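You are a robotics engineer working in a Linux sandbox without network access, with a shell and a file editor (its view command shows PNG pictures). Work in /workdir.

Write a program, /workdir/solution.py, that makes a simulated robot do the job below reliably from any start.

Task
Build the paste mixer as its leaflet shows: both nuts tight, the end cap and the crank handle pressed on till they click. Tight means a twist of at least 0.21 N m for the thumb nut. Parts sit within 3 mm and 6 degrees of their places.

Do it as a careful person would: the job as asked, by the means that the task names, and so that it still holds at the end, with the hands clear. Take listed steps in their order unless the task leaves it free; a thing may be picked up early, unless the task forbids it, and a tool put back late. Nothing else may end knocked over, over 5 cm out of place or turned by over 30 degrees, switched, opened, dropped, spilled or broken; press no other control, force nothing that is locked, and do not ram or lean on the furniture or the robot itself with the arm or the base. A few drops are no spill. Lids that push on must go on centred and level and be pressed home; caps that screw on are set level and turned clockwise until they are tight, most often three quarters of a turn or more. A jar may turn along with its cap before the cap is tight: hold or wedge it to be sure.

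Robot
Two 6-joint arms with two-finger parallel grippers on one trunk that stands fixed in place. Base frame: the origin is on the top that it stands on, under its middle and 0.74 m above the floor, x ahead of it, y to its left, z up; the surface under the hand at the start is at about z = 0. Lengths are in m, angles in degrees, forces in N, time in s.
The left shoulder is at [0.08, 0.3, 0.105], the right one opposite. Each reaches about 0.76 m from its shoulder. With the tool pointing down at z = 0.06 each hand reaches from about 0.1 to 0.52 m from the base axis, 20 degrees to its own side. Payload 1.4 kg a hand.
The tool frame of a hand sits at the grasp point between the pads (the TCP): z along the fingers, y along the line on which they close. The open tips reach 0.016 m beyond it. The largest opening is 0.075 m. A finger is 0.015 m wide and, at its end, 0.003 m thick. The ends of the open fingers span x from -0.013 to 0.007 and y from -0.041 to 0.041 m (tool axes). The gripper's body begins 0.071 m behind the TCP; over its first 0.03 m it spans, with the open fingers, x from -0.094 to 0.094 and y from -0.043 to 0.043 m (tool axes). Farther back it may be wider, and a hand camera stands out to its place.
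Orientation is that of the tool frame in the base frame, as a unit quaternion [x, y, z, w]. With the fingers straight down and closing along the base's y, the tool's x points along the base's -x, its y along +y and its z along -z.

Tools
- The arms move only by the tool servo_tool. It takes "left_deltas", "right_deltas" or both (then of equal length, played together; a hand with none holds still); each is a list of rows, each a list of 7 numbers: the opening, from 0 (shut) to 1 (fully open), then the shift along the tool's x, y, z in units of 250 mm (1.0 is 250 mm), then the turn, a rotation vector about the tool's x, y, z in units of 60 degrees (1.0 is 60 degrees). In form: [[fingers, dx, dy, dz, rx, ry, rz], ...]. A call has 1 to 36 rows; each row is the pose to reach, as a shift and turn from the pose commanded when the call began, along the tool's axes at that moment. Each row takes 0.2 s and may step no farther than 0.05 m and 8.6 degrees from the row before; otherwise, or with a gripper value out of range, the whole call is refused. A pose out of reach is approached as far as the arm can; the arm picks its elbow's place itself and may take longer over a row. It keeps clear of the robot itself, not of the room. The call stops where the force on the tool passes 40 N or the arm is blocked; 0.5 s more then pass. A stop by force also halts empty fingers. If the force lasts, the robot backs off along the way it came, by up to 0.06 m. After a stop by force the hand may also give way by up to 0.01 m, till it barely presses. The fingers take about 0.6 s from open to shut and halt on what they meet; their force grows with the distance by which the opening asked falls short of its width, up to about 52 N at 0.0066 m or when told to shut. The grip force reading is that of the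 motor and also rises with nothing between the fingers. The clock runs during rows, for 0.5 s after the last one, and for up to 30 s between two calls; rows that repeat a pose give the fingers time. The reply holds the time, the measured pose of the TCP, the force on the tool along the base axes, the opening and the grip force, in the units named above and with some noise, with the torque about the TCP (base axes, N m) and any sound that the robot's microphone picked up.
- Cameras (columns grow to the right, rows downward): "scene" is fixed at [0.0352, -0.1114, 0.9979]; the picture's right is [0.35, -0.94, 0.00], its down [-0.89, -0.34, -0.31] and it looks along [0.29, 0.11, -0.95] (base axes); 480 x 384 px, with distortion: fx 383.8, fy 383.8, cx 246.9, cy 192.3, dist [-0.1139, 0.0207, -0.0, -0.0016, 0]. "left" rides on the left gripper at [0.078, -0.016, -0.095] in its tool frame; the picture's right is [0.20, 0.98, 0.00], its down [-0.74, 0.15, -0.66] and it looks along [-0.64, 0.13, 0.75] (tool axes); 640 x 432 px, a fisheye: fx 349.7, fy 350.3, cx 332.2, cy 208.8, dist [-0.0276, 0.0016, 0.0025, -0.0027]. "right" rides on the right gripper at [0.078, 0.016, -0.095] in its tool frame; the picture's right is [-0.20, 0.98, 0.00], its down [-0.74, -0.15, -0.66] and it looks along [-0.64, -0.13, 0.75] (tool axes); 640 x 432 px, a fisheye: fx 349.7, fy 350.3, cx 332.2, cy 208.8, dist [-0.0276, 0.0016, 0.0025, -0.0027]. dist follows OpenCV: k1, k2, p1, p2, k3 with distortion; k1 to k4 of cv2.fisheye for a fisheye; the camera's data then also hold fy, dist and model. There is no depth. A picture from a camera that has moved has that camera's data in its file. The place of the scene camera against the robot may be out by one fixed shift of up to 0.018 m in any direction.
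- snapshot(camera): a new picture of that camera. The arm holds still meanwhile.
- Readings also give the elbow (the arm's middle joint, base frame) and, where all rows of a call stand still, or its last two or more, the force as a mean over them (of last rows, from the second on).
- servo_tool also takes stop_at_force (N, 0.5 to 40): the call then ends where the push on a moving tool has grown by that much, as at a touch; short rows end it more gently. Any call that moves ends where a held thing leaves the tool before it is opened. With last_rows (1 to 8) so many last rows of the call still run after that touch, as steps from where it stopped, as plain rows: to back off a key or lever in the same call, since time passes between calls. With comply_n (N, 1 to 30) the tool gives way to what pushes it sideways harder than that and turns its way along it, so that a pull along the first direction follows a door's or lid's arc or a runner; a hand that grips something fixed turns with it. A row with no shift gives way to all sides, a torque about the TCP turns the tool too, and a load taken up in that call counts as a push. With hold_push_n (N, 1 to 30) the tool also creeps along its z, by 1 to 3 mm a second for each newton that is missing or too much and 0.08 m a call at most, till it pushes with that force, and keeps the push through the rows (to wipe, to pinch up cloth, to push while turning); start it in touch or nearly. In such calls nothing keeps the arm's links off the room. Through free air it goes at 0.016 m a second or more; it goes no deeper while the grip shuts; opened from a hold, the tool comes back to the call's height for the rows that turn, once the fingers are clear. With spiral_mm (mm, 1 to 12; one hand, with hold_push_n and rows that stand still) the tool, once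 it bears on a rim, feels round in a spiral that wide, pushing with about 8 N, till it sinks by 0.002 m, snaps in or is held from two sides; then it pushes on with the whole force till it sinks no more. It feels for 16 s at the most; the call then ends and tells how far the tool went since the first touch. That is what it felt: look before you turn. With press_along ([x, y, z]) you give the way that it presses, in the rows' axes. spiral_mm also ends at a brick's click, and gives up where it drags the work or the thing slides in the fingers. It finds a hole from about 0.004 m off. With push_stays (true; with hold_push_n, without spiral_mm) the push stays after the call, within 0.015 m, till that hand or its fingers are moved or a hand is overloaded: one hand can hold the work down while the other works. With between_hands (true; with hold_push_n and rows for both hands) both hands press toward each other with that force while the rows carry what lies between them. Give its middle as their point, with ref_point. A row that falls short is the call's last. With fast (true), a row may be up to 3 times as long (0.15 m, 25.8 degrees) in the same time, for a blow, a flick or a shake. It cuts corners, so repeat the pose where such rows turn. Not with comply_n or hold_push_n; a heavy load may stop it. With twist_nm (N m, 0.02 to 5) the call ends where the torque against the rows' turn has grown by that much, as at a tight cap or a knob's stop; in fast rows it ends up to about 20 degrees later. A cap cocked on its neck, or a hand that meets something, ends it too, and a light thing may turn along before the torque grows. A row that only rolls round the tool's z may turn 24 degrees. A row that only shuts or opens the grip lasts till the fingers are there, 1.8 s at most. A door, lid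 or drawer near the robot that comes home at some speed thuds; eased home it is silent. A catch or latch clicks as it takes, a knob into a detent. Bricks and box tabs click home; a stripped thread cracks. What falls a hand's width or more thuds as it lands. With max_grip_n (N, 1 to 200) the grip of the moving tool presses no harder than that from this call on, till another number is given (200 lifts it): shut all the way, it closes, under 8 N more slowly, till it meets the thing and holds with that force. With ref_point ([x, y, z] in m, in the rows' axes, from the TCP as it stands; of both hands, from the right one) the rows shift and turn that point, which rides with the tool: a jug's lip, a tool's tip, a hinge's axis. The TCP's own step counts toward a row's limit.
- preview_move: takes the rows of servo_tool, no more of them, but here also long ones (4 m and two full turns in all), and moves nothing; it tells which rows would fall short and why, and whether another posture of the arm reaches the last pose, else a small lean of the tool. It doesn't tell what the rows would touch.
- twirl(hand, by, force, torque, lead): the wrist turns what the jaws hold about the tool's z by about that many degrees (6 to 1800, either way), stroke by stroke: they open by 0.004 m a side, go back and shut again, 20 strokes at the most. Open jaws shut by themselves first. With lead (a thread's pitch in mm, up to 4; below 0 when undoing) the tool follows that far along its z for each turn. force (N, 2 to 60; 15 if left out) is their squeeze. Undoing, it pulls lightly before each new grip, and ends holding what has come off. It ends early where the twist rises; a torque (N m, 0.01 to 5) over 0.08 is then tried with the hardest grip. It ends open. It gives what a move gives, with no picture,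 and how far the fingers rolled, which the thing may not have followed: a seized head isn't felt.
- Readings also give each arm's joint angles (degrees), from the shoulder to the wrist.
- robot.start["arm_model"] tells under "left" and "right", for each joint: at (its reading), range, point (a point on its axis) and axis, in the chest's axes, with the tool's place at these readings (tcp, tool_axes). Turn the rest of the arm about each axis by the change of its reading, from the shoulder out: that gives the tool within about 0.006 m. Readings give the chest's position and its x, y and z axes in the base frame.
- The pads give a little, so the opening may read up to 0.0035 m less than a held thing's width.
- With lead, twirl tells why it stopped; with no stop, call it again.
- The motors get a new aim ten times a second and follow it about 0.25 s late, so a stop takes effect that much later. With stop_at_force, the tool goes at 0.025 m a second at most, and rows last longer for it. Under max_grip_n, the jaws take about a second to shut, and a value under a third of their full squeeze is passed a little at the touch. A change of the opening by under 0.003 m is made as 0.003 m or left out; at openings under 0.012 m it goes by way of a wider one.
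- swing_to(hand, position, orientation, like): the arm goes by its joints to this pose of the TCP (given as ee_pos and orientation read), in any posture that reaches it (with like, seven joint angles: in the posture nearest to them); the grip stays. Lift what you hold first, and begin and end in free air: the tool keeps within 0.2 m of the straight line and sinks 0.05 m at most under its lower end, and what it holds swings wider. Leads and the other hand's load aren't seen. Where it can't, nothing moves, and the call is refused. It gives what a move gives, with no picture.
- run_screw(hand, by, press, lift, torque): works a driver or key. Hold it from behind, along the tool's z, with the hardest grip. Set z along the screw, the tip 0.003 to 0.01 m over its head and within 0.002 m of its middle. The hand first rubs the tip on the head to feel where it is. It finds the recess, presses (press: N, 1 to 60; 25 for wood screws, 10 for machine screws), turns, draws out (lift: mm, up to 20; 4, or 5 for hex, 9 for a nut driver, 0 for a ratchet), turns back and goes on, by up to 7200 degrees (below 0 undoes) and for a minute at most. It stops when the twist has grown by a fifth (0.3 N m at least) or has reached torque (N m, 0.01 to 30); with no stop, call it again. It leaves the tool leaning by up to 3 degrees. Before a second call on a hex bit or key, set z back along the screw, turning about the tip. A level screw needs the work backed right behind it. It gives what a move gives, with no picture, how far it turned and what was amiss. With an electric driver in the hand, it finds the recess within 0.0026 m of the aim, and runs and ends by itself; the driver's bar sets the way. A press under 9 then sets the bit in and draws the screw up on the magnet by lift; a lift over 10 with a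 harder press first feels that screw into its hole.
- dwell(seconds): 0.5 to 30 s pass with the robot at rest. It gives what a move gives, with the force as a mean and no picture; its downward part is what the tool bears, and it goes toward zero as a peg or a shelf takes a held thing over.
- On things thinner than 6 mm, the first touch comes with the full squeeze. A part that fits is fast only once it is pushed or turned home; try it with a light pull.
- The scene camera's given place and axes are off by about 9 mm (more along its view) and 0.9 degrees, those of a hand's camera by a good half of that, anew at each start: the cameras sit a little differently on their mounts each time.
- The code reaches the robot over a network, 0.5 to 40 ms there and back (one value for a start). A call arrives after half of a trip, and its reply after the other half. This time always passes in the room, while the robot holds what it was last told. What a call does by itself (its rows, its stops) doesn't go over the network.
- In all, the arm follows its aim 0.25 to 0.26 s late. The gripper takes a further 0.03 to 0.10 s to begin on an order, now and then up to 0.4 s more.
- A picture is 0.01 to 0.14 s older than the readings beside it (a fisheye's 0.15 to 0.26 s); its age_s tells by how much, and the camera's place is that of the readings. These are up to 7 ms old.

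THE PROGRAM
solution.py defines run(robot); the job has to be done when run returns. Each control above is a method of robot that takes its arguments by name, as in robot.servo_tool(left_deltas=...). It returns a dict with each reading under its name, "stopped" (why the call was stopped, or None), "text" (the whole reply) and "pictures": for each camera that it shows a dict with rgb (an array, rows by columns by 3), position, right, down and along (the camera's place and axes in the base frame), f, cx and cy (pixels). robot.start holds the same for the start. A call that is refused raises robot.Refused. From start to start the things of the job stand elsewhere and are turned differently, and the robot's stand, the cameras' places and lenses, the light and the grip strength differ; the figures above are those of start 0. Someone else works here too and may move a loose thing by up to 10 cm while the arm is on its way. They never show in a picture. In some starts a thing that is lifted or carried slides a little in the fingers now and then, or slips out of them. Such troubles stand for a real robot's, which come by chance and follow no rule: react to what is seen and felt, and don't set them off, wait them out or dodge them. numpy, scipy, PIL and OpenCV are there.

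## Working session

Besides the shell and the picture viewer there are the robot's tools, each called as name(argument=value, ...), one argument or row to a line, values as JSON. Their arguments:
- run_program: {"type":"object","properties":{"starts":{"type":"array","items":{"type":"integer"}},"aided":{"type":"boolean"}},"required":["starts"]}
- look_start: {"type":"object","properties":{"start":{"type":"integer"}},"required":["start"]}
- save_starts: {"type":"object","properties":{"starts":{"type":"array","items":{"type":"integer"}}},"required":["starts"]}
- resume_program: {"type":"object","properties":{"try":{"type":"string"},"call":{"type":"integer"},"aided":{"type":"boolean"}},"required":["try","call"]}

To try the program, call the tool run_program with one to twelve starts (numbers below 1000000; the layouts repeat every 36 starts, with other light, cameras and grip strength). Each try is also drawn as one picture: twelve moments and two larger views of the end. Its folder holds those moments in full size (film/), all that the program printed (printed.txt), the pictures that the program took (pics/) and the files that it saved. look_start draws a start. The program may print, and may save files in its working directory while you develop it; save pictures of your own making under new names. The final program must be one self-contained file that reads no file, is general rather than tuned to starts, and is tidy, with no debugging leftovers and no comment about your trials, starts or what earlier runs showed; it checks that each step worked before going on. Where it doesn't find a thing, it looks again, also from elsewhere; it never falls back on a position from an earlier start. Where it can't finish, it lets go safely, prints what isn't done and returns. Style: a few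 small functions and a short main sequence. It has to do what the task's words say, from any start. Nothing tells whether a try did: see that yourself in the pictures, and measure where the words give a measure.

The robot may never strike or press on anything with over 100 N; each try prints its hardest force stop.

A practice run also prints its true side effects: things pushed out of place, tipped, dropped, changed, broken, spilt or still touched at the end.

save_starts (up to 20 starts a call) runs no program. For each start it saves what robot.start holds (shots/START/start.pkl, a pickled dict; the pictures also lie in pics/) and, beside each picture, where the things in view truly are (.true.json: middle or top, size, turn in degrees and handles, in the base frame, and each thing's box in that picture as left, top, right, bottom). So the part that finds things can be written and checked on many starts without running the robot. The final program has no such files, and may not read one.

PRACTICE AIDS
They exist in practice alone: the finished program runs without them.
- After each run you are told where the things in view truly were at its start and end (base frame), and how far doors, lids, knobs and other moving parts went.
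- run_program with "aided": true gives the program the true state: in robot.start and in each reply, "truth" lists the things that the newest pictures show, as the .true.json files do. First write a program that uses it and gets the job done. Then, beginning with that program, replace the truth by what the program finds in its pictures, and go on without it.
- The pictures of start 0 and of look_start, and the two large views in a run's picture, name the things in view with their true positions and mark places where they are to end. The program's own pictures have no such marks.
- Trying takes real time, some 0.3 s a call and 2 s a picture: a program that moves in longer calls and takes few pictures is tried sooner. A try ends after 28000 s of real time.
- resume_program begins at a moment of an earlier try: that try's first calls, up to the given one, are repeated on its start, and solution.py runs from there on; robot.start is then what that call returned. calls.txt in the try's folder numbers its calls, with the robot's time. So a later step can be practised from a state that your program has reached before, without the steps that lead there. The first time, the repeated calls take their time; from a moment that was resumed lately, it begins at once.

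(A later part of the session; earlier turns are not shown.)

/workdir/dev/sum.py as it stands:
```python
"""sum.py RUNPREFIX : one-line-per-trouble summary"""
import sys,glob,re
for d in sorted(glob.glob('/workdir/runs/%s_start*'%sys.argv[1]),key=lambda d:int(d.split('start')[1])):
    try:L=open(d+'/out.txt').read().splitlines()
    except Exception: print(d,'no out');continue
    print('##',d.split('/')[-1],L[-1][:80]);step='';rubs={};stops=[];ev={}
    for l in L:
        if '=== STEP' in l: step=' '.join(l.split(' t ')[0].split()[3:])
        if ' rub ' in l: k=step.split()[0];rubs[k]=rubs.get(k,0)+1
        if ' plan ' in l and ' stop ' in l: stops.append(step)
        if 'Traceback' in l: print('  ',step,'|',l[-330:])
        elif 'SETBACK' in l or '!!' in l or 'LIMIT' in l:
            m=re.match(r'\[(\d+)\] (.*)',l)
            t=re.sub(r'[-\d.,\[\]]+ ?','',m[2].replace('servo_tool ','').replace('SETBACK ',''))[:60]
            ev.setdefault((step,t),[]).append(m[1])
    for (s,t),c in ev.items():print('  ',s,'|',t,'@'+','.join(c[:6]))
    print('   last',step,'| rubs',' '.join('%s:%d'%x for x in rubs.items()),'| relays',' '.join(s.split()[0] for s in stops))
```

```bash
cd /workdir && ls && wc -l src/*.py && ls runs | tail -30 && python3 dev/sum.py 037 | grep -v "heard''" | head -200
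```

```text
bak
dev
pics
runs
shots
solution.py
src
start0
view
   18 src/00_head.py
   58 src/10_math.py
   63 src/20_kin.py
  110 src/30_shapes.py
   73 src/35_kit.py
  190 src/40_belief.py
  194 src/50_vision.py
  205 src/55_find.py
  213 src/60_motion.py
  192 src/65_plan.py
  188 src/70_look.py
  406 src/80_skills.py
   95 src/90_main.py
 2005 total
035_start74
035_start80
035_start81
035_start82
035_start83
035_start84
035_start85
035_start86
035_start87
035_start90
036_start80
036_start81
036_start82
036_start83
036_start84
036_start85
036_start86
036_start87
036_start91
036_start92
037_start108
037_start109
037_start110
037_start111
037_start112
037_start113
037_start116
037_start93
037_start94
037_start95
## 037_start93 [1468] END t 1681 real 2492 cpu 104
   1 long sleeve | !! TESTDROP long sleeve at  @211
   1 long sleeve | slip @211
   7 drive gear | !! TESTDROP drive gear at  @604
   7 drive gear | slip @604
   11 short sleeve | !! TESTDROP short sleeve at  @799
   11 short sleeve | slip @799
   16 cap | !! TESTDROP cap at  @1163
   16 cap | slip @1163
   16 cap | the cap has not clicked @1383
   last 18 bowl | rubs  | relays 1 5 16
## 037_start94 [1289] END t 1592 real 1604 cpu 121
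   1 long sleeve | !! TESTDROP long sleeve at  @173
   1 long sleeve | slip @173
   1 long sleeve | no grip reaches the long sleeve @224
   7 drive gear | !! TESTDROP drive gear at  @603
   7 drive gear | slip @603
   7 drive gear | the drive gear is nowhere to be seen @779,953
   7 drive gear | the drive gear sits badly in the fingers @819,1097,1256
   last 7 drive gear | rubs 1:1 5:1 6:10 | relays 1 6 7
## 037_start95 [1116] END t 1352 real 1466 cpu 97
   0 long sleeve | !! TESTDROP long sleeve at  @136
   0 long sleeve | slip @136
   4 bush | !! TESTDROP bush at  @409
   4 bush | slip @409
   7 drive gear | the drive gear was not where it had been seen @587
   7 drive gear | !! TESTDROP drive gear at  @608
   7 drive gear | slip @608
   7 drive gear | the drive gear is nowhere to be seen @738,868,998,1115
   last 7 drive gear | rubs 1:1 5:12 | relays 0
## 037_start108 [1313] END t 1484 real 2578 cpu 111
   4 bush | the bush was not where it had been seen @332
   4 bush | !! TESTDROP bush at  @352
   4 bush | slip @352
   13 nut | !! stopped in row (left hand): the held thing left the tool; @838
   14 nut | !! stopped in row (left hand): the held thing left the tool; @932,934,936
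   16 cap | !! TESTDROP cap at  @1031
   16 cap | slip @1031
   16 cap | the cap does not go down @1152
   last 18 bowl | rubs 1:2 8:1 16:40 | relays 6 15 16
## 037_start109 [1128] END t 1310 real 1371 cpu 61
   2 bowl | !! TESTBOWL left off @249
   4 bush | !! TESTDROP bush at  @309
   4 bush | slip @309
   8 small gear | !! TESTDROP small gear at  @516
   8 small gear | slip @516
   8 small gear | the small gear is nowhere to be seen @641,761,884,1004,1127
   last 8 small gear | rubs 0:1 | relays 
## 037_start110 [1268] END t 1510 real 1553 cpu 91
   2 bowl | !! TESTBOWL left off @268
   11 short sleeve | !! TESTDROP short sleeve at  @658
   11 short sleeve | slip @658
   11 short sleeve | the short sleeve is nowhere to be seen @781,903,1025,1146,1267
   last 11 short sleeve | rubs 4:5 | relays 5
## 037_start111 [1340] END t 1530 real 2544 cpu 83
   6 beater | !! stopped in row (left hand): the held thing left the tool; @442
   6 beater | stopped in row (left hand): the held thing left the tool; th @442
   9 small gear | !! TESTDROP small gear at  @629
   9 small gear | slip @629
   9 small gear | the small gear was not where it had been seen @670
   10 short sleeve | the short sleeve was not where it had been seen @749
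   11 short sleeve | the short sleeve was not where it had been seen @837
   13 nut | !! None ('left hand out of reachapproached as far as the arm @1010
   16 cap | the cap has not clicked @1262
   last 18 bowl | rubs 1:2 9:18 10:20 14:1 15:2 16:10 | relays 6 6 15
## 037_start112 [1720] END t 2069 real 2501 cpu 158
   0 long sleeve | !! TESTDROP long sleeve at  @127
   0 long sleeve | slip @127
   11 short sleeve | the short sleeve was not where it had been seen @679
   16 cap | !! TESTDROP cap at  @1009
   16 cap | slip @1009
   16 cap | the cap is nowhere to be seen @1265,1376,1487,1608,1719
   last 16 cap | rubs 0:4 5:3 15:1 | relays 5 16
## 037_start113 [870] END t 1045 real 1067 cpu 63
   2 bowl | !! TESTBOWL left off @245
   4 bush | !! TESTDROP bush at  @304
   4 bush | slip @304
   4 bush | the bush is nowhere to be seen @421,531,644,757,869
   last 4 bush | rubs 0:4 | relays 
## 037_start116 [1322] END t 1508 real 2221 cpu 91
   2 bowl | !! TESTBOWL left off @254
   8 small gear | the fingers met something wider than the small gear @518
   9 small gear | the small gear cannot reach its place in this grip @572
   9 small gear | the small gear is not in the fingers @620
   9 small gear | !! TESTDROP small gear at  @659
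   9 small gear | slip @659
   11 short sleeve | !! TESTDROP short sleeve at  @779
   11 short sleeve | slip @779
   15 crank | !! TESTDROP crank at  @1094
   15 crank | slip @1094
   15 crank | !! stopped in row (right hand): the held thing left the tool @1131
   15 crank | stopped in row (right hand): the held thing left the tool; t @1131
   last 18 bowl | rubs 9:1 17:1 | relays 5
```

```bash
cd /workdir && cat src/00_head.py src/30_shapes.py src/35_kit.py src/55_find.py
```

```text
"""Builds the paste mixer as its leaflet shows.

The hand cameras match outlines of the parts to their pictures. One Kalman filter keeps the poses of all parts
and the errors of both arms. Each part is found, gripped, lined up by sight, eased home by feel and checked.
"""
import cv2
import numpy as np
from numpy.linalg import inv, norm
from scipy.ndimage import gaussian_filter1d
from scipy.spatial.transform import Rotation

MM, DEG = 1e-3, np.pi / 180
UP = np.array([0.0, 0.0, 1.0])
RANDOM = np.random.default_rng(0)


class Setback(Exception):
    """A step did not work out and has to be tried afresh."""
# ---------------------------------------------------------------- shapes, in mm

GREY, BLACK, SHADE, GLOSS = (110, 110, 110), (38, 38, 40), (70, 70, 66), None
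WHITE, PAPER, IVORY, WOOD = (165, 165, 160), (145, 145, 140), (160, 155, 135), (135, 90, 50)
RED, GREEN, BLUE = (145, 45, 42), (50, 100, 62), (35, 70, 125)
BRASS, BRONZE, YELLOW = (155, 122, 45), (112, 66, 22), (170, 140, 28)


def rounded(length, width, radius, x=0.0):
    """Outline of a rectangle with round corners."""
    count = int(np.clip(3 + 0.6 * radius, 3, 16))
    angle = (np.arange(4 * count) + 0.5) / count * np.pi / 2
    ray = np.c_[np.cos(angle), np.sin(angle)]
    return [x, 0] + np.sign(ray) * [length / 2 - radius, width / 2 - radius] + radius * ray


def disc(diameter, x=0.0):
    return rounded(diameter, diameter, diameter / 2, x)


def box(length, width, x=0.0):
    return np.array([[1, 1], [-1, 1], [-1, -1], [1, -1]]) * [length / 2, width / 2] + [x, 0]


def cog(teeth, tooth):
    flank = np.array(tooth) + [1.5 * teeth, 0]
    tooth = np.vstack([flank * [1, -1], flank[::-1]])
    return np.vstack([tooth @ turn(2, -2 * np.pi * k / teeth)[:2, :2] for k in range(teeth)])


class Solid:
    """An outline with holes, swept through the heights z, where it may be scaled and shifted."""

    def __init__(self, paint, z, *loops, scale=1.0, shift=0.0):
        self.paint, self.z = paint, np.array(z) * MM
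        self.args = (paint, z, *loops), dict(scale=scale, shift=shift)  #DEV
        self.scale, self.shift = (np.ones((2, len(z))) * scale).T, (np.ones((2, len(z))) * shift).T * MM
        loops = [loop[::-1 if k else 1] * MM for k, loop in enumerate(loops)]
        self.corner, self.cell = loops[0].min(0) - 2 * MM, max(0.25 * MM, np.ptp(loops[0], axis=0).max() / 700)
        self.mask = np.zeros(((np.ptp(loops[0], axis=0) + 4 * MM) / self.cell).astype(int)[::-1], np.uint8)
        cv2.fillPoly(self.mask, [np.int32(np.round((loop - self.corner) / self.cell)) for loop in loops], 1)
        outer, inner = (cv2.distanceTransform(m, cv2.DIST_L2, 5) for m in (1 - self.mask, self.mask))
        self.field = (outer - inner) * self.cell
        skins = [np.dstack([loop * self.scale[:, None] + self.shift[:, None], np.outer(self.z, np.ones(len(loop)))])
                 for loop in loops]
        self.low, self.high = skins[0].min((0, 1)), skins[0].max((0, 1))
        edges = np.vstack([self.edges_of(skin) for skin in skins])
        step = np.clip(norm(self.high - self.low) / 30, 1.5 * MM, 3.5 * MM)
        counts = np.maximum(1, np.round(norm(edges[:, 1], axis=1) / step)).astype(int)
        edges = np.repeat(edges, counts, 0)
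        self.points = edges[:, 0] + edges[:, 1] * np.concatenate([(np.arange(n) + 0.5) / n for n in counts])[:, None]
        self.tangents, self.faces = edges[:, 1] / np.repeat(counts, counts)[:, None], edges[:, 2:]

    @staticmethod
    def edges_of(skin):
        """Each edge of a swept loop: its start, its run and the normals of the two faces that meet there."""
        around, upward = np.roll(skin, -1, 1) - skin, np.diff(skin, axis=0)
        wall = unit(np.cross(around[:-1], upward))
        faces = np.vstack([0 * wall[:1] - UP, wall, 0 * wall[:1] + UP])
        rings = np.stack([skin, around, faces[:-1], faces[1:]], 2)
        ribs = np.stack([skin[:-1], upward, wall, np.roll(wall, 1, 1)], 2)
        return np.vstack([rings, ribs]).reshape(-1, 4, 3)

    def outline(self, eye):
        """Points, tangents and outward normals of the silhouette."""
        sight = eye - self.points
        on = np.einsum("nij,nj->ni", self.faces, sight).prod(1) < 0
        normals = unit(np.cross(self.tangents[on], sight[on]))
        normals *= np.sign(np.sum(normals * self.faces[on].sum(1), 1, keepdims=True))
        return self.points[on], self.tangents[on], normals

    def gap(self, points):
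        """Rough distance to the surface, negative inside."""
        z = points[..., 2]
        scale, shift = (np.stack([np.interp(z, self.z, v) for v in a.T], -1) for a in (self.scale, self.shift))
        cell = ((points[..., :2] - shift) / scale - self.corner) / self.cell
        near = np.clip(cell, 0, np.array(self.field.shape[::-1]) - 1)
        index = np.round(near).astype(int)
        flat = self.field[index[..., 1], index[..., 0]] * scale.min(-1) + norm((cell - near) * scale, axis=-1) * self.cell
        tall = np.maximum(self.z[0] - z, z - self.z[-1])
        return np.where((flat > 0) & (tall > 0), np.hypot(flat, tall), np.maximum(flat, tall))

    def hit(self, eye, points):
        """Where the rays from the eye through the points first meet the solid; 1 is at the point."""
        rays = points - eye + 1e-12
        a, b = (self.low - eye) / rays, (self.high - eye) / rays
        enter, leave = np.maximum(np.minimum(a, b).max(1), 0), np.maximum(a, b).min(1)
        out, meets = np.full(len(points), np.inf), enter < leave
        if meets.any():
            along = np.linspace(enter[meets] + 1e-5, leave[meets] - 1e-5, 14, axis=1)
            out[meets] = np.where(self.gap(eye + along[..., None] * rays[meets, None]) < 0, along, np.inf).min(1)
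        return out


class Glass(Solid):
    """A glass rim shows as a dark band where its wall is seen edge-on, and not at all elsewhere."""

    def outline(self, eye):
        points, tangents, normals = super().outline(eye)
        out, sight = unit(points * [1, 1, 0]), eye - points
        slope = np.sum(sight * out, 1) / sight[:, 2]
        on = np.abs(slope - 0.05) < 0.5
        return (points + 5 * MM * np.maximum(slope, 0)[:, None] * out)[on], tangents[on], normals[on]


def lathe(paint, z, diameters, x=0.0, bore=0.0):
    """A round solid; the bore is a share of the diameter."""
    most = max(diameters)
    loops = [disc(most)] + ([disc(most * bore)] if bore else [])
    return Solid(paint, z, *loops, scale=np.array(diameters) / most, shift=[[x], [0]])
# ---------------------------------------------------------------- the kit and the hand, in mm

POST, PIN, BEARING, THROW = 104.0, 61.0, 18.4, 43.5


def pale(paint, z, *loops):
    """Only the top of a pale solid stands out against the table."""
    return [Solid(paint, [z[1] - 0.1, z[1]], *loops), Solid(GREY, [z[0], z[1] - 0.1], *loops)]


def hole(paint, z, diameter):
    return Solid(tuple(c // 3 for c in paint), [z - 0.05, z + 0.05], disc(diameter))


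def tube(paint, z, diameter, bore):
    return [Solid(paint, z, disc(diameter)), hole(paint, z[1], bore)]


ENDS = disc(11.3, POST), disc(11.3, -POST)
CRANK = np.vstack([rounded(66, 22, 10, 21)[:9], rounded(66, 22, 5, 21)[6:18], rounded(66, 22, 10, 21)[27:]])
SHAPES = {
    "base": [Solid(RED, [4, 16], rounded(250, 128, 1)), Solid(BLACK, [16, 23], disc(91.6), disc(80.8))]
    + [lathe(GLOSS, [16, 112, 113, 131], [10, 10, 8, 8], x) for x in (POST, -POST)],
    "deck": [Solid(RED, [0, 6], rounded(234, 54, 10), *ENDS, disc(24, BEARING), disc(24, -BEARING)),
             Solid(GLOSS, [6, 26], disc(8, PIN))],
    "cover": pale(WHITE, [0, 5], rounded(234, 44, 10), *ENDS, disc(19.3, PIN)),
    "stand": [Solid(WOOD, [0, 62], box(110, 38))],
    "leaflet": [Solid(WHITE, [4, 7], box(420, 10)), Solid(PAPER, [7, 265], box(420, 2), shift=[[0, 0], [-3, 146]]),
                Solid(GLOSS, [0, 265], box(416, 192), scale=[[1, 1], [1, 0.02]], shift=[[0, 0], [96, 149]])],
    "bowl": [Glass(SHADE, [47.8, 48], disc(112.8), disc(106.4)), lathe(GLOSS, [0, 7, 18, 32, 46], [52, 78, 96, 108, 112])],
    "drive gear": [Solid(GREEN, [0, 10], cog(16, [(-3.2, 2), (0, 1.75), (2.5, 0.65)])), Solid(GREEN, [10, 49], disc(18)),
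                   Solid(GREY, [49, 59], box(10, 10)), Solid(GLOSS, [59, 69], disc(7))],
    "long sleeve": tube(BLACK, [0, 56], 20, 11.2),
    "crank": [Solid(BLACK, [0, 10], CRANK, box(10.7, 10.7)), Solid(GLOSS, [10, 30], disc(8, THROW))],
    "short sleeve": tube(BLUE, [0, 30], 20, 11.2),
    "beater": [Solid(BLACK, [56, 64], disc(30)), Solid(BLACK, [50, 56], disc(22.6)), Solid(GLOSS, [64, 83], box(8, 8)),
               lathe(GLOSS, [0, 4, 22, 27, 50], [12, 20, 20, 5, 5])],
    "small gear": pale(IVORY, [0, 10], cog(12, [(-3.3, 2.2), (0, 1.75), (2.5, 0.7)]))
    + pale(IVORY, [10, 19], disc(19.7), box(8.8, 8.8)),
    "nut": tube(BRASS, [4, 14], 29.5, 8) + [Solid(GLOSS, [0, 4], disc(16)), hole(BRASS, 0, 8)],
    "handle": [lathe(WOOD, [0, 8, 27, 30], [14, 21.4, 22, 15])],
    "cap": [lathe(YELLOW, [0, 12.5, 14], [18, 18, 15]), hole(YELLOW, 0, 8)],
    "bush": [Solid(BRASS, [7.9, 8], disc(18), disc(9)), Solid(BRONZE, [0, 7.9], disc(18))],
}
WALL = [Solid(GLOSS, [0, 900], box(200, 1600, 100))]
FINGER = np.array([[-66, -76, 8, 3.6, 22], [-48, -59.1, 8.2, 2.75, 19], [-30, -45.3, 8.1, 1.9, 12.6],
                   [-13, -29.8, 8, 0.9, 6.4], [2, -16.2, 7.4, 0, 5.1], [14.5, -5.1, 7.6, 0, 2.6], [15.7, -3.8, 7.3, 0, 2.2]])
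PALM = [Solid(GLOSS, [-100, -66], rounded(104, 90, 10, -42)), Solid(GLOSS, [-200, -100], disc(70, -44))]


def finger(side):
    """FINGER lists, by z in the tool frame, the back and front edges, the inner face and the thickness."""
    return [Solid(paint, z, box(20, 20) + [10, 10 * side], scale=[(front - back) / 20, thick / 20], shift=[back, side * face])
            for paint, (z, back, front, face, thick) in ((BLACK, FINGER[1:].T), (GLOSS, FINGER[:2].T))]


def lying(middle, height, tilt=90):
    return pose([0, 0, height * MM], turn(1, tilt * DEG)) @ rise(-middle * MM)


FRAMEWORK = ("base", "deck", "cover")
PAIRS = ("long sleeve", "short sleeve", "beater", "small gear", "nut")
ROUND = ("bowl", "long sleeve", "short sleeve", "beater", "nut", "handle", "cap", "bush")
GEARS = ("drive gear", "small gear")
SQUARES = {"drive gear": (Solid(GREY, [49, 59], box(10, 10)), 4), "small gear": (Solid(GREY, [18.9, 19], box(8.8, 8.8)), 3),
           "beater": (Solid(GREY, [64, 83], box(8, 8)), 6)}
FAINT = {"small gear": 0.75, "bowl": 0.75, "bush": 0.84}
RESTS = {name: [pose()] for name in SHAPES} | {
    "deck": [pose(), rise(12 * MM)], "cover": [pose(), rise(12 * MM)], "crank": [pose([-21 * MM, 0, 0])],
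    "beater": [lying(58, 15, 83)], "handle": [lying(15, 11)], "long sleeve": [pose(), lying(28, 10)],
    "short sleeve": [pose(), lying(15, 10)], "cap": [pose(), lying(7, 9)], "drive gear": [pose(), lying(10, 24.6, 111)]}
FALLS = {"nut": [lying(9, 14.7), lying(14, 0, 180)], "cap": [lying(14, 0, 180)], "bush": [lying(4, 9)], "handle": [pose()],
         "crank": [pose(np.array([-21, 5 * side, 11]) * MM, turn(0, side * np.pi / 2)) for side in (1, -1)]}
# ---------------------------------------------------------------- finding things

CELL = 2.5 * MM
MAP_X, MAP_Y = np.arange(-0.06, 0.7, CELL), np.arange(-0.7, 0.96, CELL)


def top_view(views, height):
    """The views' tones on a level plane, against those of the bare table."""
    total, weights = np.zeros((len(MAP_X), len(MAP_Y), 3), np.float32), 1e-3
    coarse = np.dstack(np.meshgrid(MAP_X[::4] + 1.5 * CELL, MAP_Y[::4] + 1.5 * CELL, height, indexing="ij"))
    fine = lambda grid: cv2.resize(np.float32(grid), total.shape[1::-1])
    for view in views:
        points = moved(inv(view.recall()), coarse)
        pixels = fine(view.project(points))
        weight = (sample(view.clear, pixels) * fine(norm(points, axis=-1) ** -6))[..., None]
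        total, weights = total + weight * view.tones(pixels), weights + weight
    plan = (total + 1e-3 * tone(GREY)) / weights - tone(GREY)
    table = cv2.medianBlur(np.uint8(np.clip(128 + 200 * plan[::4, ::4], 0, 255)), 15)
    return plan - np.clip(fine(table) - 128, [-80, -12, -12], [80, 12, 12]).astype(np.float32) / 200


def footprint(solids, T):
    """A filter that answers to the solids' shape, seen from above, on a ground of another colour."""
    reach = max(norm(moved(T, solid.points)[:, :2], axis=1).max() for solid in solids) + 15 * MM
    grid = np.arange(-round(reach / CELL), round(reach / CELL) + 1) * CELL
    points = moved(inv(T), np.dstack(np.meshgrid(grid, grid, 0, indexing="ij")).reshape(-1, 3))
    hits = np.min([solid.hit(moved(inv(T), 5 * UP)[0], points) for solid in solids], 0)
    inside = np.float32(np.isfinite(hits)).reshape(len(grid), -1)
    around = cv2.dilate(inside, np.ones((9, 9))) - cv2.dilate(inside, np.ones((3, 3)))
    return inside / inside.sum() - around / around.sum()


def guesses(body, views, near=None):
    """Poses at rest where the body's colour and size fit, the best first."""
    main, found = body.solids[0], []
    allowed = body.world.area if near is None else np.hypot(MAP_X[:, None] - near[0], MAP_Y - near[1]) < 0.2
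    for rest, floor in ((rise(height) @ rest, floor) for height, floor in floors(body) for rest in body.rests):
        middle, tall = pivot(body, rest)[2, 3], rest[2, 2] * np.ptp(main.z)
        plans = [top_view(views, middle + share * tall) for share in ((-0.35, 0.35) if tall > 25 * MM else (0,))]
        colour = np.maximum(likeness(plans, tone(main.paint) - tone(GREY)).min(0), 0) ** 3 * floor
        symmetric = not lies(rest) and body.name in ROUND + GEARS
        step = np.clip(6 * MM / body.size[0] * 2, 4 * DEG, 20 * DEG)
        poses = spin(np.arange(0, step if symmetric else np.pi, step)) @ rest
        alike = [solid for solid in body.solids if solid.paint == main.paint]
        answers = np.array([cv2.filter2D(colour, -1, footprint(alike, T), borderType=cv2.BORDER_CONSTANT) for T in poses])
        best = answers.max(0)
        for i, j in np.argwhere((best == cv2.dilate(best, np.ones((15, 15)))) & (best > 0.08) & allowed):
            found.append((best[i, j], pose([MAP_X[i], MAP_Y[j], 0]) @ poses[answers[:, i, j].argmax()]))
    return [T for _, T in sorted(found, key=lambda f: -f[0])]


def plot(bodies):
    """Where the bodies are on the map."""
    mask = np.zeros((len(MAP_X), len(MAP_Y)), np.uint8)
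    for body in bodies:
        points = moved(body.pose, np.vstack([body.solids[0].points, body.points]))[:, 1::-1]
        cv2.fillConvexPoly(mask, cv2.convexHull(np.int32((points - [MAP_Y[0], MAP_X[0]]) / CELL + 0.5)), 1)
    return cv2.dilate(mask, np.ones((3, 3))) > 0


def taken(world, ignore=()):
    return plot(body for body in world.bodies if body.known and body not in ignore and body.parent is world)


def yielding(body):
    """The body and the loose parts of other colours: it may be where they were, and is not mistaken for them."""
    contrast = lambda part: tone(part.solids[0].paint) - tone(GREY)
    loose = [part for part in body.world.bodies if part.name in GRIPS and not part.fitted]
    return [body] + [part for part in loose if body.handled and likeness(contrast(part), contrast(body)) < 0.4]


def floors(body):
    """The heights at which the body may rest, and where: on the table or, if it can have fallen, on the mixer."""
    plates = [(plate.pose[2, 3] + plate.solids[0].high[2], plot([plate])) for plate in body.world.framework * body.handled]
    return [(0.0, ~taken(body.world, yielding(body)))] + plates


def overlaps(body, T):
    """Whether the body would be inside another one at this pose."""
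    vague = body.world.all("obstacle") + body.world.all("leaflet")
    core = body.middle + np.vstack([share * (body.points - body.middle) for share in (0, 0.4, 0.8)])
    return room(body.world, moved(T, core), 0, vague + yielding(body)) < -3.5 * MM


def lies(T):
    return abs(T[2, 2]) < 0.7


def pivot(body, T):
    """A level frame in the middle of the body's main solid."""
    return pose(moved(T, (body.solids[0].low + body.solids[0].high) / 2)[0])


def lookalikes(body, T):
    """The poses that differ from this one only in small features."""
    count = 12 if lies(T) else 1 + (body.name in ("deck", "cover", "crank"))
    return pivot(body, T) @ spin(np.arange(count) * 2 * np.pi / count) @ inv(pivot(body, T)) @ T


def lay(body, T, mm, degrees):
    """Supposes that the body is at rest within so much of this pose."""
    if body.name in ROUND and not lies(T):
        degrees = 0
    height, tilt = (6, 3) if body.name in ("deck", "cover") else (0.3, 0.8) if lies(T) else (0.05, 0.03)
    body.put(body.world, T, spread([mm, mm, height], [tilt, tilt, degrees]), pivot(body, T))
    body.known = True


def best_views(body, views, count):
    """The views that show most of the body."""
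    def worth(view):
        points = moved(inv(view.recall()) @ body.pose, body.solids[0].points[::7])
        return np.mean(sample(view.clear, view.project(points)[None])[0] / norm(points, axis=1))
    return [view for view in sorted(views, key=worth, reverse=True)[:count] if worth(view) > 0.3]


def gleam(view, body):
    """How uneven the picture is where the body's bare steel should be; 1 where that cannot be seen."""
    camera = view.recall()
    points = moved(body.pose, np.vstack([solid.points for solid in body.solids if not solid.paint]))
    points = points[::len(points) // 150 + 1]
    pixels = view.project(moved(inv(camera), points))[None]
    seen = backdrop(body.world, camera[:3, 3], points, [body])[0] & (sample(view.clear, pixels)[0] > 0)
    odd = (view.tones(pixels)[0] - tone(backdrop(body.world, camera[:3, 3], points)[1]))[seen]
    return np.median(norm(odd - np.median(odd, 0), axis=1)) if seen.mean() > 0.5 else 1.0


def hole_on_top(view, cap):
    """Whether the view shows a hole where the cap should be closed."""
    top = inv(view.recall()) @ cap.pose @ rise(cap.size[2])
    rings = np.multiply.outer([1.5 * MM, 5.8 * MM], turn(2, np.arange(6.0))[..., 0])
    inner, outer = np.median(view.tones(view.project(moved(top, rings))), 1)
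    return unit(top[:3, 3]) @ top[:3, 2] < -0.35 and inner[0] < outer[0] - 0.14


def trial(body, T, views):
    """How well the body fits the views near this pose, and the fitted pose. The belief stays as it was."""
    saved = body.world.saved()
    lay(body, T, 4, np.clip(0.4 / body.size[0], 3, 10))
    views = best_views(body, views, 4)
    first = [match(view, body, 0.35)[0] for view in views[:3]]
    score = 0.0
    if max(first, default=0) > 0.4:
        lay(body, body.pose, 0.7, 2)
        matches = np.array([match(view, body) for view in views])
        score = pooled(matches) * min(1, matches[:, 1].sum() / 120)
        if body.name in ("deck", "beater"):
            score *= min(1, *(gleam(view, body) / 0.05 for view in views)) ** 0.2
        if body.name == "cap":
            score *= 0.82 ** (lies(T) + 2 * sum(hole_on_top(view, body) for view in views))
    T = body.pose
    body.world.restore(saved)
    return 0.0 if overlaps(body, T) else score, T


def locate(body, views, near=None):
    """Searches the views for a loose body, and returns how well it matched. A poor match is only suspected."""
    body.known, best, found = False, 0.0, body.pose
    for guess in [T for T in guesses(body, views, near)[:60] if not overlaps(body, T)][:8 + 8 * body.handled]:
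        if best < 0.8 or norm(pivot(body, guess) - pivot(body, found)) < 25 * MM:
            score, T = trial(body, guess, views)
            others = [trial(body, U, views) for U in lookalikes(body, T if score > 0.3 else guess)[1:] if score > 0.3 or lies(T)]
            best, found = max((best, found), (score, T), *others, key=lambda result: result[0])
    note("locate", body.name, round(best, 2), None if found is None else (found[:3, 3] / MM, lies(found)))  #DEV
    lay(body, found, 2, 3)
    body.known = best > 0.6
    for view in best_views(body, views, 6 * body.known):
        match(view, body)
    return best * body.known


def tell_apart(twins, views):
    """Locates two parts that look alike in either order, and keeps the better outcome."""
    world = twins[0].world
    before, outcomes = world.saved(), []
    for order in (twins, twins[::-1]):
        world.restore(before)
        outcomes.append((sum(locate(body, views) for body in order), world.saved()))
    world.restore(max(outcomes, key=lambda outcome: outcome[0])[1])


def sight_square(view, part):
    """Tells how the square of a gear or beater is turned, by the edges in the picture that run along its own."""
    square, count = SQUARES[part.name]
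    options, scores = part.pose @ spin(np.arange(count) * np.pi / 2 / count), np.r_[0.08, np.zeros(count - 1)]
    for k, T in enumerate(inv(view.recall()) @ options):
        seen = np.einsum("nij,nj->ni", square.faces, inv(T)[:3, 3] - square.points).max(1) > 0
        at, ahead = (view.project(moved(T, (square.points + d)[seen])) for d in (0, square.tangents))
        run, around = 1.5 * unit(ahead - at), at + np.indices((3, 3)).reshape(2, -1).T[:, None] - 1
        across, along = (norm(view.tones(around + d) - view.tones(around - d), axis=-1) for d in (run[:, ::-1] * [1, -1], run))
        scores[k] += np.mean((across - along) / (across + along + 0.05), 1).max()
    note("  square", ["%.2f" % s for s in scores], "CHANGED" * bool(scores.argmax()))  #DEV
    part.recast(options[scores.argmax()])


def sight_rim(view, bowl, seat):
    """Finds the bowl near its seat by its rim, which is a dark ring when seen from straight above."""
    for body in bowl.world.framework:
        match(view, body)
    shifts = np.dstack(np.meshgrid(*2 * [np.arange(-7, 7.1, 0.25)], 0)).reshape(-1, 1, 3) * MM
    rims = moved(seat.pose, shifts + turn(2, np.radians(np.arange(0, 360, 2))) @ [54.7 * MM, 0, 47 * MM])
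    seen = np.all([backdrop(bowl.world, view.recall()[:3, 3], rim, [bowl])[0] for rim in rims[[0, -1]]], 0)
    pixels = view.project(moved(inv(view.recall()), rims))
    brightness = view.tones(pixels)[..., 0] @ (sample(view.clear, pixels).min(0) * seen)
    bowl.put(seat.parent, seat.pose @ pose(shifts[brightness.argmin(), 0]), spread(0.5, 0.3))
```

```bash
cd /workdir && cat dev/build.py; cat src/90_main.py src/70_look.py
```

```text
"""build.py [stop=N] [from=runs/X:step] [extra=file]"""
import sys,glob,base64,re
o=dict(a.split('=') for a in sys.argv[1:])
s='\n\n'.join(open(f).read() for f in sorted(glob.glob('/workdir/src/*.py')))
if 'extra' in o:s+='\n'+open(o['extra']).read()
res=None
if o.get('from','').endswith(':19'):
    import pickle
    call,_,_,blob=pickle.load(open(o['from'][:-3]+'/shots.pkl','rb'))[-1];res=(19,base64.b64encode(blob).decode(),call);print('call',call)
elif 'from' in o:
    run,k=o['from'].split(':');call=int(re.search(r'\[(\d+)\] === STEP %s '%k,open(run+'/out.txt').read())[1])
    res=(int(k),base64.b64encode(open(run+'/cp%02d.bin'%int(k),'rb').read()).decode(),call);print('resume',run,'call',call)
open('/workdir/solution.py','w').write(s+open('/workdir/dev/hooks.py').read()+'STOP=%s\nLIMIT=%s\nRESUME=%r\n'%(o.get('stop',99),o.get('limit',2700),res))
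# ---------------------------------------------------------------- the job

def steps(world):
    """The leaflet: each part, how it goes on, and where."""
    base, deck, drive, crank = (world.all(name)[0] for name in ("base", "deck", "drive gear", "crank"))
    for x in (-POST, POST):
        yield "long sleeve", fit, Seat(base, x, 16, 115)
    ring = Seat(base, 0, 16, 10)
    yield "bowl", fit_bowl, ring
    yield "deck", fit, Seat(base, 0, 72, 59, ways=1)
    yield "bush", fit, Seat(deck, PIN, 6, 20)
    for x, phase in ((-BEARING, 0), (BEARING, 15)):
        yield "beater", fit, Seat(deck, x, -50, 56, ways=12, phase=phase)
    yield "drive gear", fit, Seat(deck, PIN, 14, 12, ways=4)
    for beater in sorted(world.all("beater"), key=lambda body: norm(body.centre - drive.centre)):
        yield "small gear", fit, Seat(beater, 0, 64, 18.5, ways=4)
    for x in (-POST, POST):
        yield "short sleeve", fit, Seat(base, x, 78, 53)
    yield "cover", fit, Seat(base, 0, 108, 47, ways=1)
    for x in (-POST, POST):
        yield "nut", screw_on, Seat(base, x, 113, 18)
    drive.recast(max(drive.pose @ spin(np.arange(4) * np.pi / 2), key=lambda T: T[:3, 0] @ base.pose[:3, 0]))
    yield "crank", fit_crank, Seat(drive, 0, 49, 20, ways=1)
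    yield "cap", press_on, Seat(drive, 0, 59, 10)
    yield "handle", press_on, Seat(crank, THROW, 10, 20)
    yield "bowl", centre_bowl, ring


def free_hands(world):
    """Puts down what a hand still holds, or looks for it if it has fallen."""
    for arm in world.arms:
        part = arm.load
        if part and arm.empty:
            arm.load = None
            part.attach(world)
            find(part)
        elif part:
            put_aside(arm, part)
            find(part)
        elif not arm.opening:
            arm.glide(opening=44 * MM)


def persist(action, *arguments, tries=10):
    """Does something, afresh after each setback. Tells whether it got done."""
    for _ in range(tries):
        try:
            action(*arguments)
            return True
        except Setback as trouble:
            print("Setback:", trouble)
            note("SETBACK", trouble)  #DEV
    return False


def install(world, name, skill, seat):
    """One step of the leaflet, with the nearest loose part of its kind."""
    free_hands(world)
    if not seat.part:
        loose = [body for body in world.all(name) if not body.fitted]
        seat.part = min(loose, key=lambda body: (not body.known, norm(body.centre - seat.pose[:3, 3])))
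    if not seat.part.known:
        find(seat.part)
    skill(seat.part, seat)


def withdraw(world):
    free_hands(world)
    for arm in world.arms:
        arm.park()


def assemble(world):
    """Returns what is left undone, if anything."""
    first = resume(world)  #DEV
    if first < 0 and not persist(survey, world, tries=1):
        return "everything"
    for k, (name, skill, seat) in enumerate(steps(world)):
        if k < first: continue  #DEV
        checkpoint(world, k, name)  #DEV
        if not persist(install, world, name, skill, seat):
            return "the %s and all that follows it" % name
    return None


def run(robot):
    world = World()
    for side in ("left", "right"):
        Arm(world, robot, side)
    for name, solids in SHAPES.items():
        for _ in range(1 + (name in PAIRS)):
            Body(world, name, solids)
    undone = assemble(world)
    persist(withdraw, world)
    print("Not done: %s." % undone if undone else "The paste mixer is built.")
# ---------------------------------------------------------------- looking

SWEEP = ([(yaw, -35, 108, 84, 0, 0) for yaw in (25, 0, -25, -50)]
         + [(yaw, -25, 100, 84, 25, -90) for yaw in (-25, 5, 35, 65, 95)]
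         + [(yaw, 12, 70, 80, -25, 90) for yaw in (20, 0, -20, -40, -60)]
         + [(yaw, -15, 95, 84, -20, 100) for yaw in (-65, -90)])


def sweep(arm, earlier=()):
    """Pictures of the whole table from high above, but for those taken earlier."""
    views = []
    arm.other.park()
    arm.opening = 20 * MM
    for degrees in SWEEP:
        goal = np.radians(degrees) * arm.mirror
        fresh = all(view.arm is not arm or norm(view.reading - goal) > 10 * DEG for view in earlier)
        if fresh and arm.room(arm.pose_at(goal)) > 19 * MM:
            arm.travel(goal)
            views.append(arm.snap())
    arm.park()
    return views


def sight_fingers(arm):
    """Finds how the camera sits on the hand, from the fingers against the wall."""
    arm.follow([np.radians([0, 5, 70, 75, 0, 0]), np.radians([-10, -40, 90, 50, 0, 0]) * arm.mirror])
    for opening in (75, 50, 28):
        arm.glide(opening=opening * MM)
        view = arm.snap()
        shares = [match(view, finger)[0] for finger in arm.fingers]
        note("fingers", np.round(shares, 2))  #DEV
    arm.park()


def add_obstacle(world, solids, T=np.eye(4)):
    obstacle = Body(world, "obstacle", solids, known=True)
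    obstacle.local = T
    return obstacle


def landmark(body, views, doubt, near=None):
    """Finds a large thing that lies across in front of the robot."""
    for T in [T for T in guesses(body, views, near) if abs(T[0, 0]) < 0.6][:3]:
        saved = body.world.saved()
        lay(body, T @ spin(np.pi * (T[1, 0] > 0)), doubt, 5)
        shares = [match(view, body)[0] for view in best_views(body, views, 20)]
        note(body.name, np.round(shares, 2))  #DEV
        if np.median(shares[:8]) > 0.6:
            return
        body.world.restore(saved)
    raise Setback("the %s is nowhere to be seen" % body.name)


def side_wall(views, nearest):
    """How far to the left the dark line runs where table and wall meet."""
    strip = cv2.GaussianBlur(top_view(views, 0)[np.abs(MAP_X - 0.35) < 0.2, :, 0], (0, 0), 2)
    profile = np.median(cv2.erode(strip, np.ones((1, 5))), 0)
    return max(nearest, MAP_Y[np.where(np.abs(MAP_Y - nearest - 0.1) < 0.1, profile, np.inf).argmin()])


def map_clutter(world, views):
    """Notes whatever else of wood or copper stands about."""
    plan = top_view(views, 12 * MM)
    known = np.uint8(taken(world))
    brown = np.uint8(likeness(plan[..., 1:], (tone(WOOD) - tone(GREY))[1:]) > 0.75) & ~known
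    fringe = cv2.dilate(known, np.ones((9, 9)))
    tall = cv2.morphologyEx(brown, cv2.MORPH_OPEN, np.ones((13, 13)))
    for mask, height in ((tall, 100), (brown & ~cv2.dilate(tall, np.ones((9, 9))), 12)):
        for contour in cv2.findContours(mask, cv2.RETR_EXTERNAL, cv2.CHAIN_APPROX_SIMPLE)[0]:
            if np.ptp(contour, axis=0).max() * CELL > 45 * MM and not fringe[contour[..., 1], contour[..., 0]].all():
                add_obstacle(world, [Solid(GLOSS, [0, height], (contour[:, 0, ::-1] * CELL + [MAP_X[0], MAP_Y[0]]) / MM)])


def survey(world):
    """Calibrates both arms on the mixer's base, then finds the walls and the parts."""
    add_obstacle(world, [lathe(GLOSS, [0, 60, 61, 600], [120, 120, 76, 76])])
    wall = add_obstacle(world, WALL, pose([0.3, 0.5, 0]) @ spin(np.pi / 2))
    for arm in world.arms:
        add_obstacle(world, [Solid(GLOSS, [0, 20], box(76, 204)), Solid(GLOSS, [20, 150], disc(80))], rise(-0.105) @ arm.root)
        sight_fingers(arm)
    views = [view for arm in world.arms for view in sweep(arm)]
    base, leaflet = world.all("base")[0], world.all("leaflet")[0]
    landmark(base, views, 15)
    base.fitted = True
    landmark(leaflet, views, 30, base.centre + [0.3, 0, 0])
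    left = side_wall(views, leaflet.centre[1] + 0.5)
    wall.local[1, 3], world.area = left - 0.01, (MAP_Y < left - 0.03) & (MAP_Y > left - 1.13)
    add_obstacle(world, WALL, pose([leaflet.centre[0] + 0.1, 0, 0]))
    world.now()
    views += sweep(world.arms[0], views)
    twins = world.all("cap") + world.all("bush")
    for body in world.bodies:
        if not body.known and body not in twins:
            locate(body, views)
    tell_apart(twins, views)
    map_clutter(world, views)
    world.now()


def look(arm):
    """Takes a picture and matches the mixer, which may have been nudged. Returns the matched share."""
    mixer, view = arm.world.framework, arm.snap()
    in_sight = sum(Outline(view, body).length for body in mixer) > 200
    jolts = {mixer[0]: spread([2, 2, 0], [0, 0, 1]), arm.hand: spread([2, 2, 1], 0.6)}
    share = track(view, mixer, jolts, enough=0.5 * in_sight)
    return share if in_sight else 1.0


def viewpoints(arm, place, distance, steepest=10, flattest=60):
    """Joint angles from which the camera has a free sight of a place, the nearest first."""
    count = 3000
    T = pointing(0 * UP, RANDOM.uniform(-np.pi, np.pi, count), RANDOM.uniform(-35, 45, count) * DEG)
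    T = T @ spin(RANDOM.uniform(-50, 50, count) * DEG, 0)
    eye, spot = np.moveaxis(moved(T @ arm.camera.local, np.array([0 * UP, distance * unit(np.array([0, -0.27, 1]))])), 1, 0)
    T[:, :3, 3] += place - spot
    q, slope = arm.reading_for(T), np.arccos((eye - spot)[:, 2] / distance) / DEG
    good = np.flatnonzero((slack(q) > 3 * DEG) & (fold(q) > 0) & (slope > steepest) & (slope < flattest))[:150]
    good = good[arm.room(T[good]) > 15 * MM]
    good = good[np.argsort(norm(q[good] - arm.reading, axis=1))]
    return q[good], (place + eye - spot)[good]


def views_of(arm, place, distance, count, ignore=(), **slopes):
    """Pictures of a place from different sides."""
    views, (options, eyes) = [], viewpoints(arm, place, distance, **slopes)
    while len(views) < count and len(options):
        apart = 0.0
        if backdrop(arm.world, eyes[0], 0.9 * place + 0.1 * eyes[:1], (arm.hand, *arm.fingers, *ignore))[0][0]:
            arm.other.park()
            arm.travel(options[0])
            views.append(arm.snap())
            apart = 0.5 * distance
        others = norm(eyes - eyes[0], axis=1) > apart
        options, eyes = options[others], eyes[others]
    return views


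def view_from_above(body):
    arm = body.world.nearest_arm(body.centre)
    for distance, viewer in ((0.2, arm), (0.25, arm), (0.25, arm.other), (0.28, arm)):
        for view in views_of(viewer, body.centre, distance, 1, arm.world.bodies, steepest=0, flattest=10):
            return view
    raise Setback("no camera gets above the " + body.name)


def find_mixer(arm):
    base = arm.world.all("base")[0]
    views = views_of(arm, base.centre * [1, 1, 0], 0.36, 4, arm.world.bodies, flattest=45)
    try:
        landmark(base, views, 15, base.centre)
    finally:
        arm.world.now()


def look_for(part, place, distance):
    """Searches for the part round a place or, given none, all over the table."""
    if place is None:
        views = [view for arm in part.world.arms for view in sweep(arm)]
    else:
        arm = part.world.nearest_arm(place)
        arm.other.park()
        views = views_of(arm, place, distance, 3, [part], steepest=20 if part.known else 10, flattest=45)
    if views:
        locate(part, views, place)
        part.world.now()
    return part.known


def look_closer(part):
    """Tells whether closer looks agree on where the part is."""
    for _ in range(3):
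        before = part.centre
        if not look_for(part, before, 0.19) or norm(part.centre - before) < 7 * MM:
            return part.known
    part.known = False
    return False


def find(part):
    """Looks for a part that is not where it was thought: near that place, behind the stand, on the mixer, all over."""
    world, before = part.world, part.centre
    places = [before * [1, 1, 0] + 20 * MM * UP] if norm(before[:2]) > 50 * MM else []
    places += [stand.centre + [0.07, 0, 0] for stand in world.all("stand") if stand.known]
    places += [base.centre * [1, 1, 2] for base in world.all("base") if part.handled]
    part.known = part.fitted = False
    if not any(look_for(part, place, 0.26) and (not part.handled or look_closer(part)) for place in places + [None]):
        raise Setback("the %s is nowhere to be seen" % part.name)
    part.trusted = norm(part.centre - before) < 6 * MM
```

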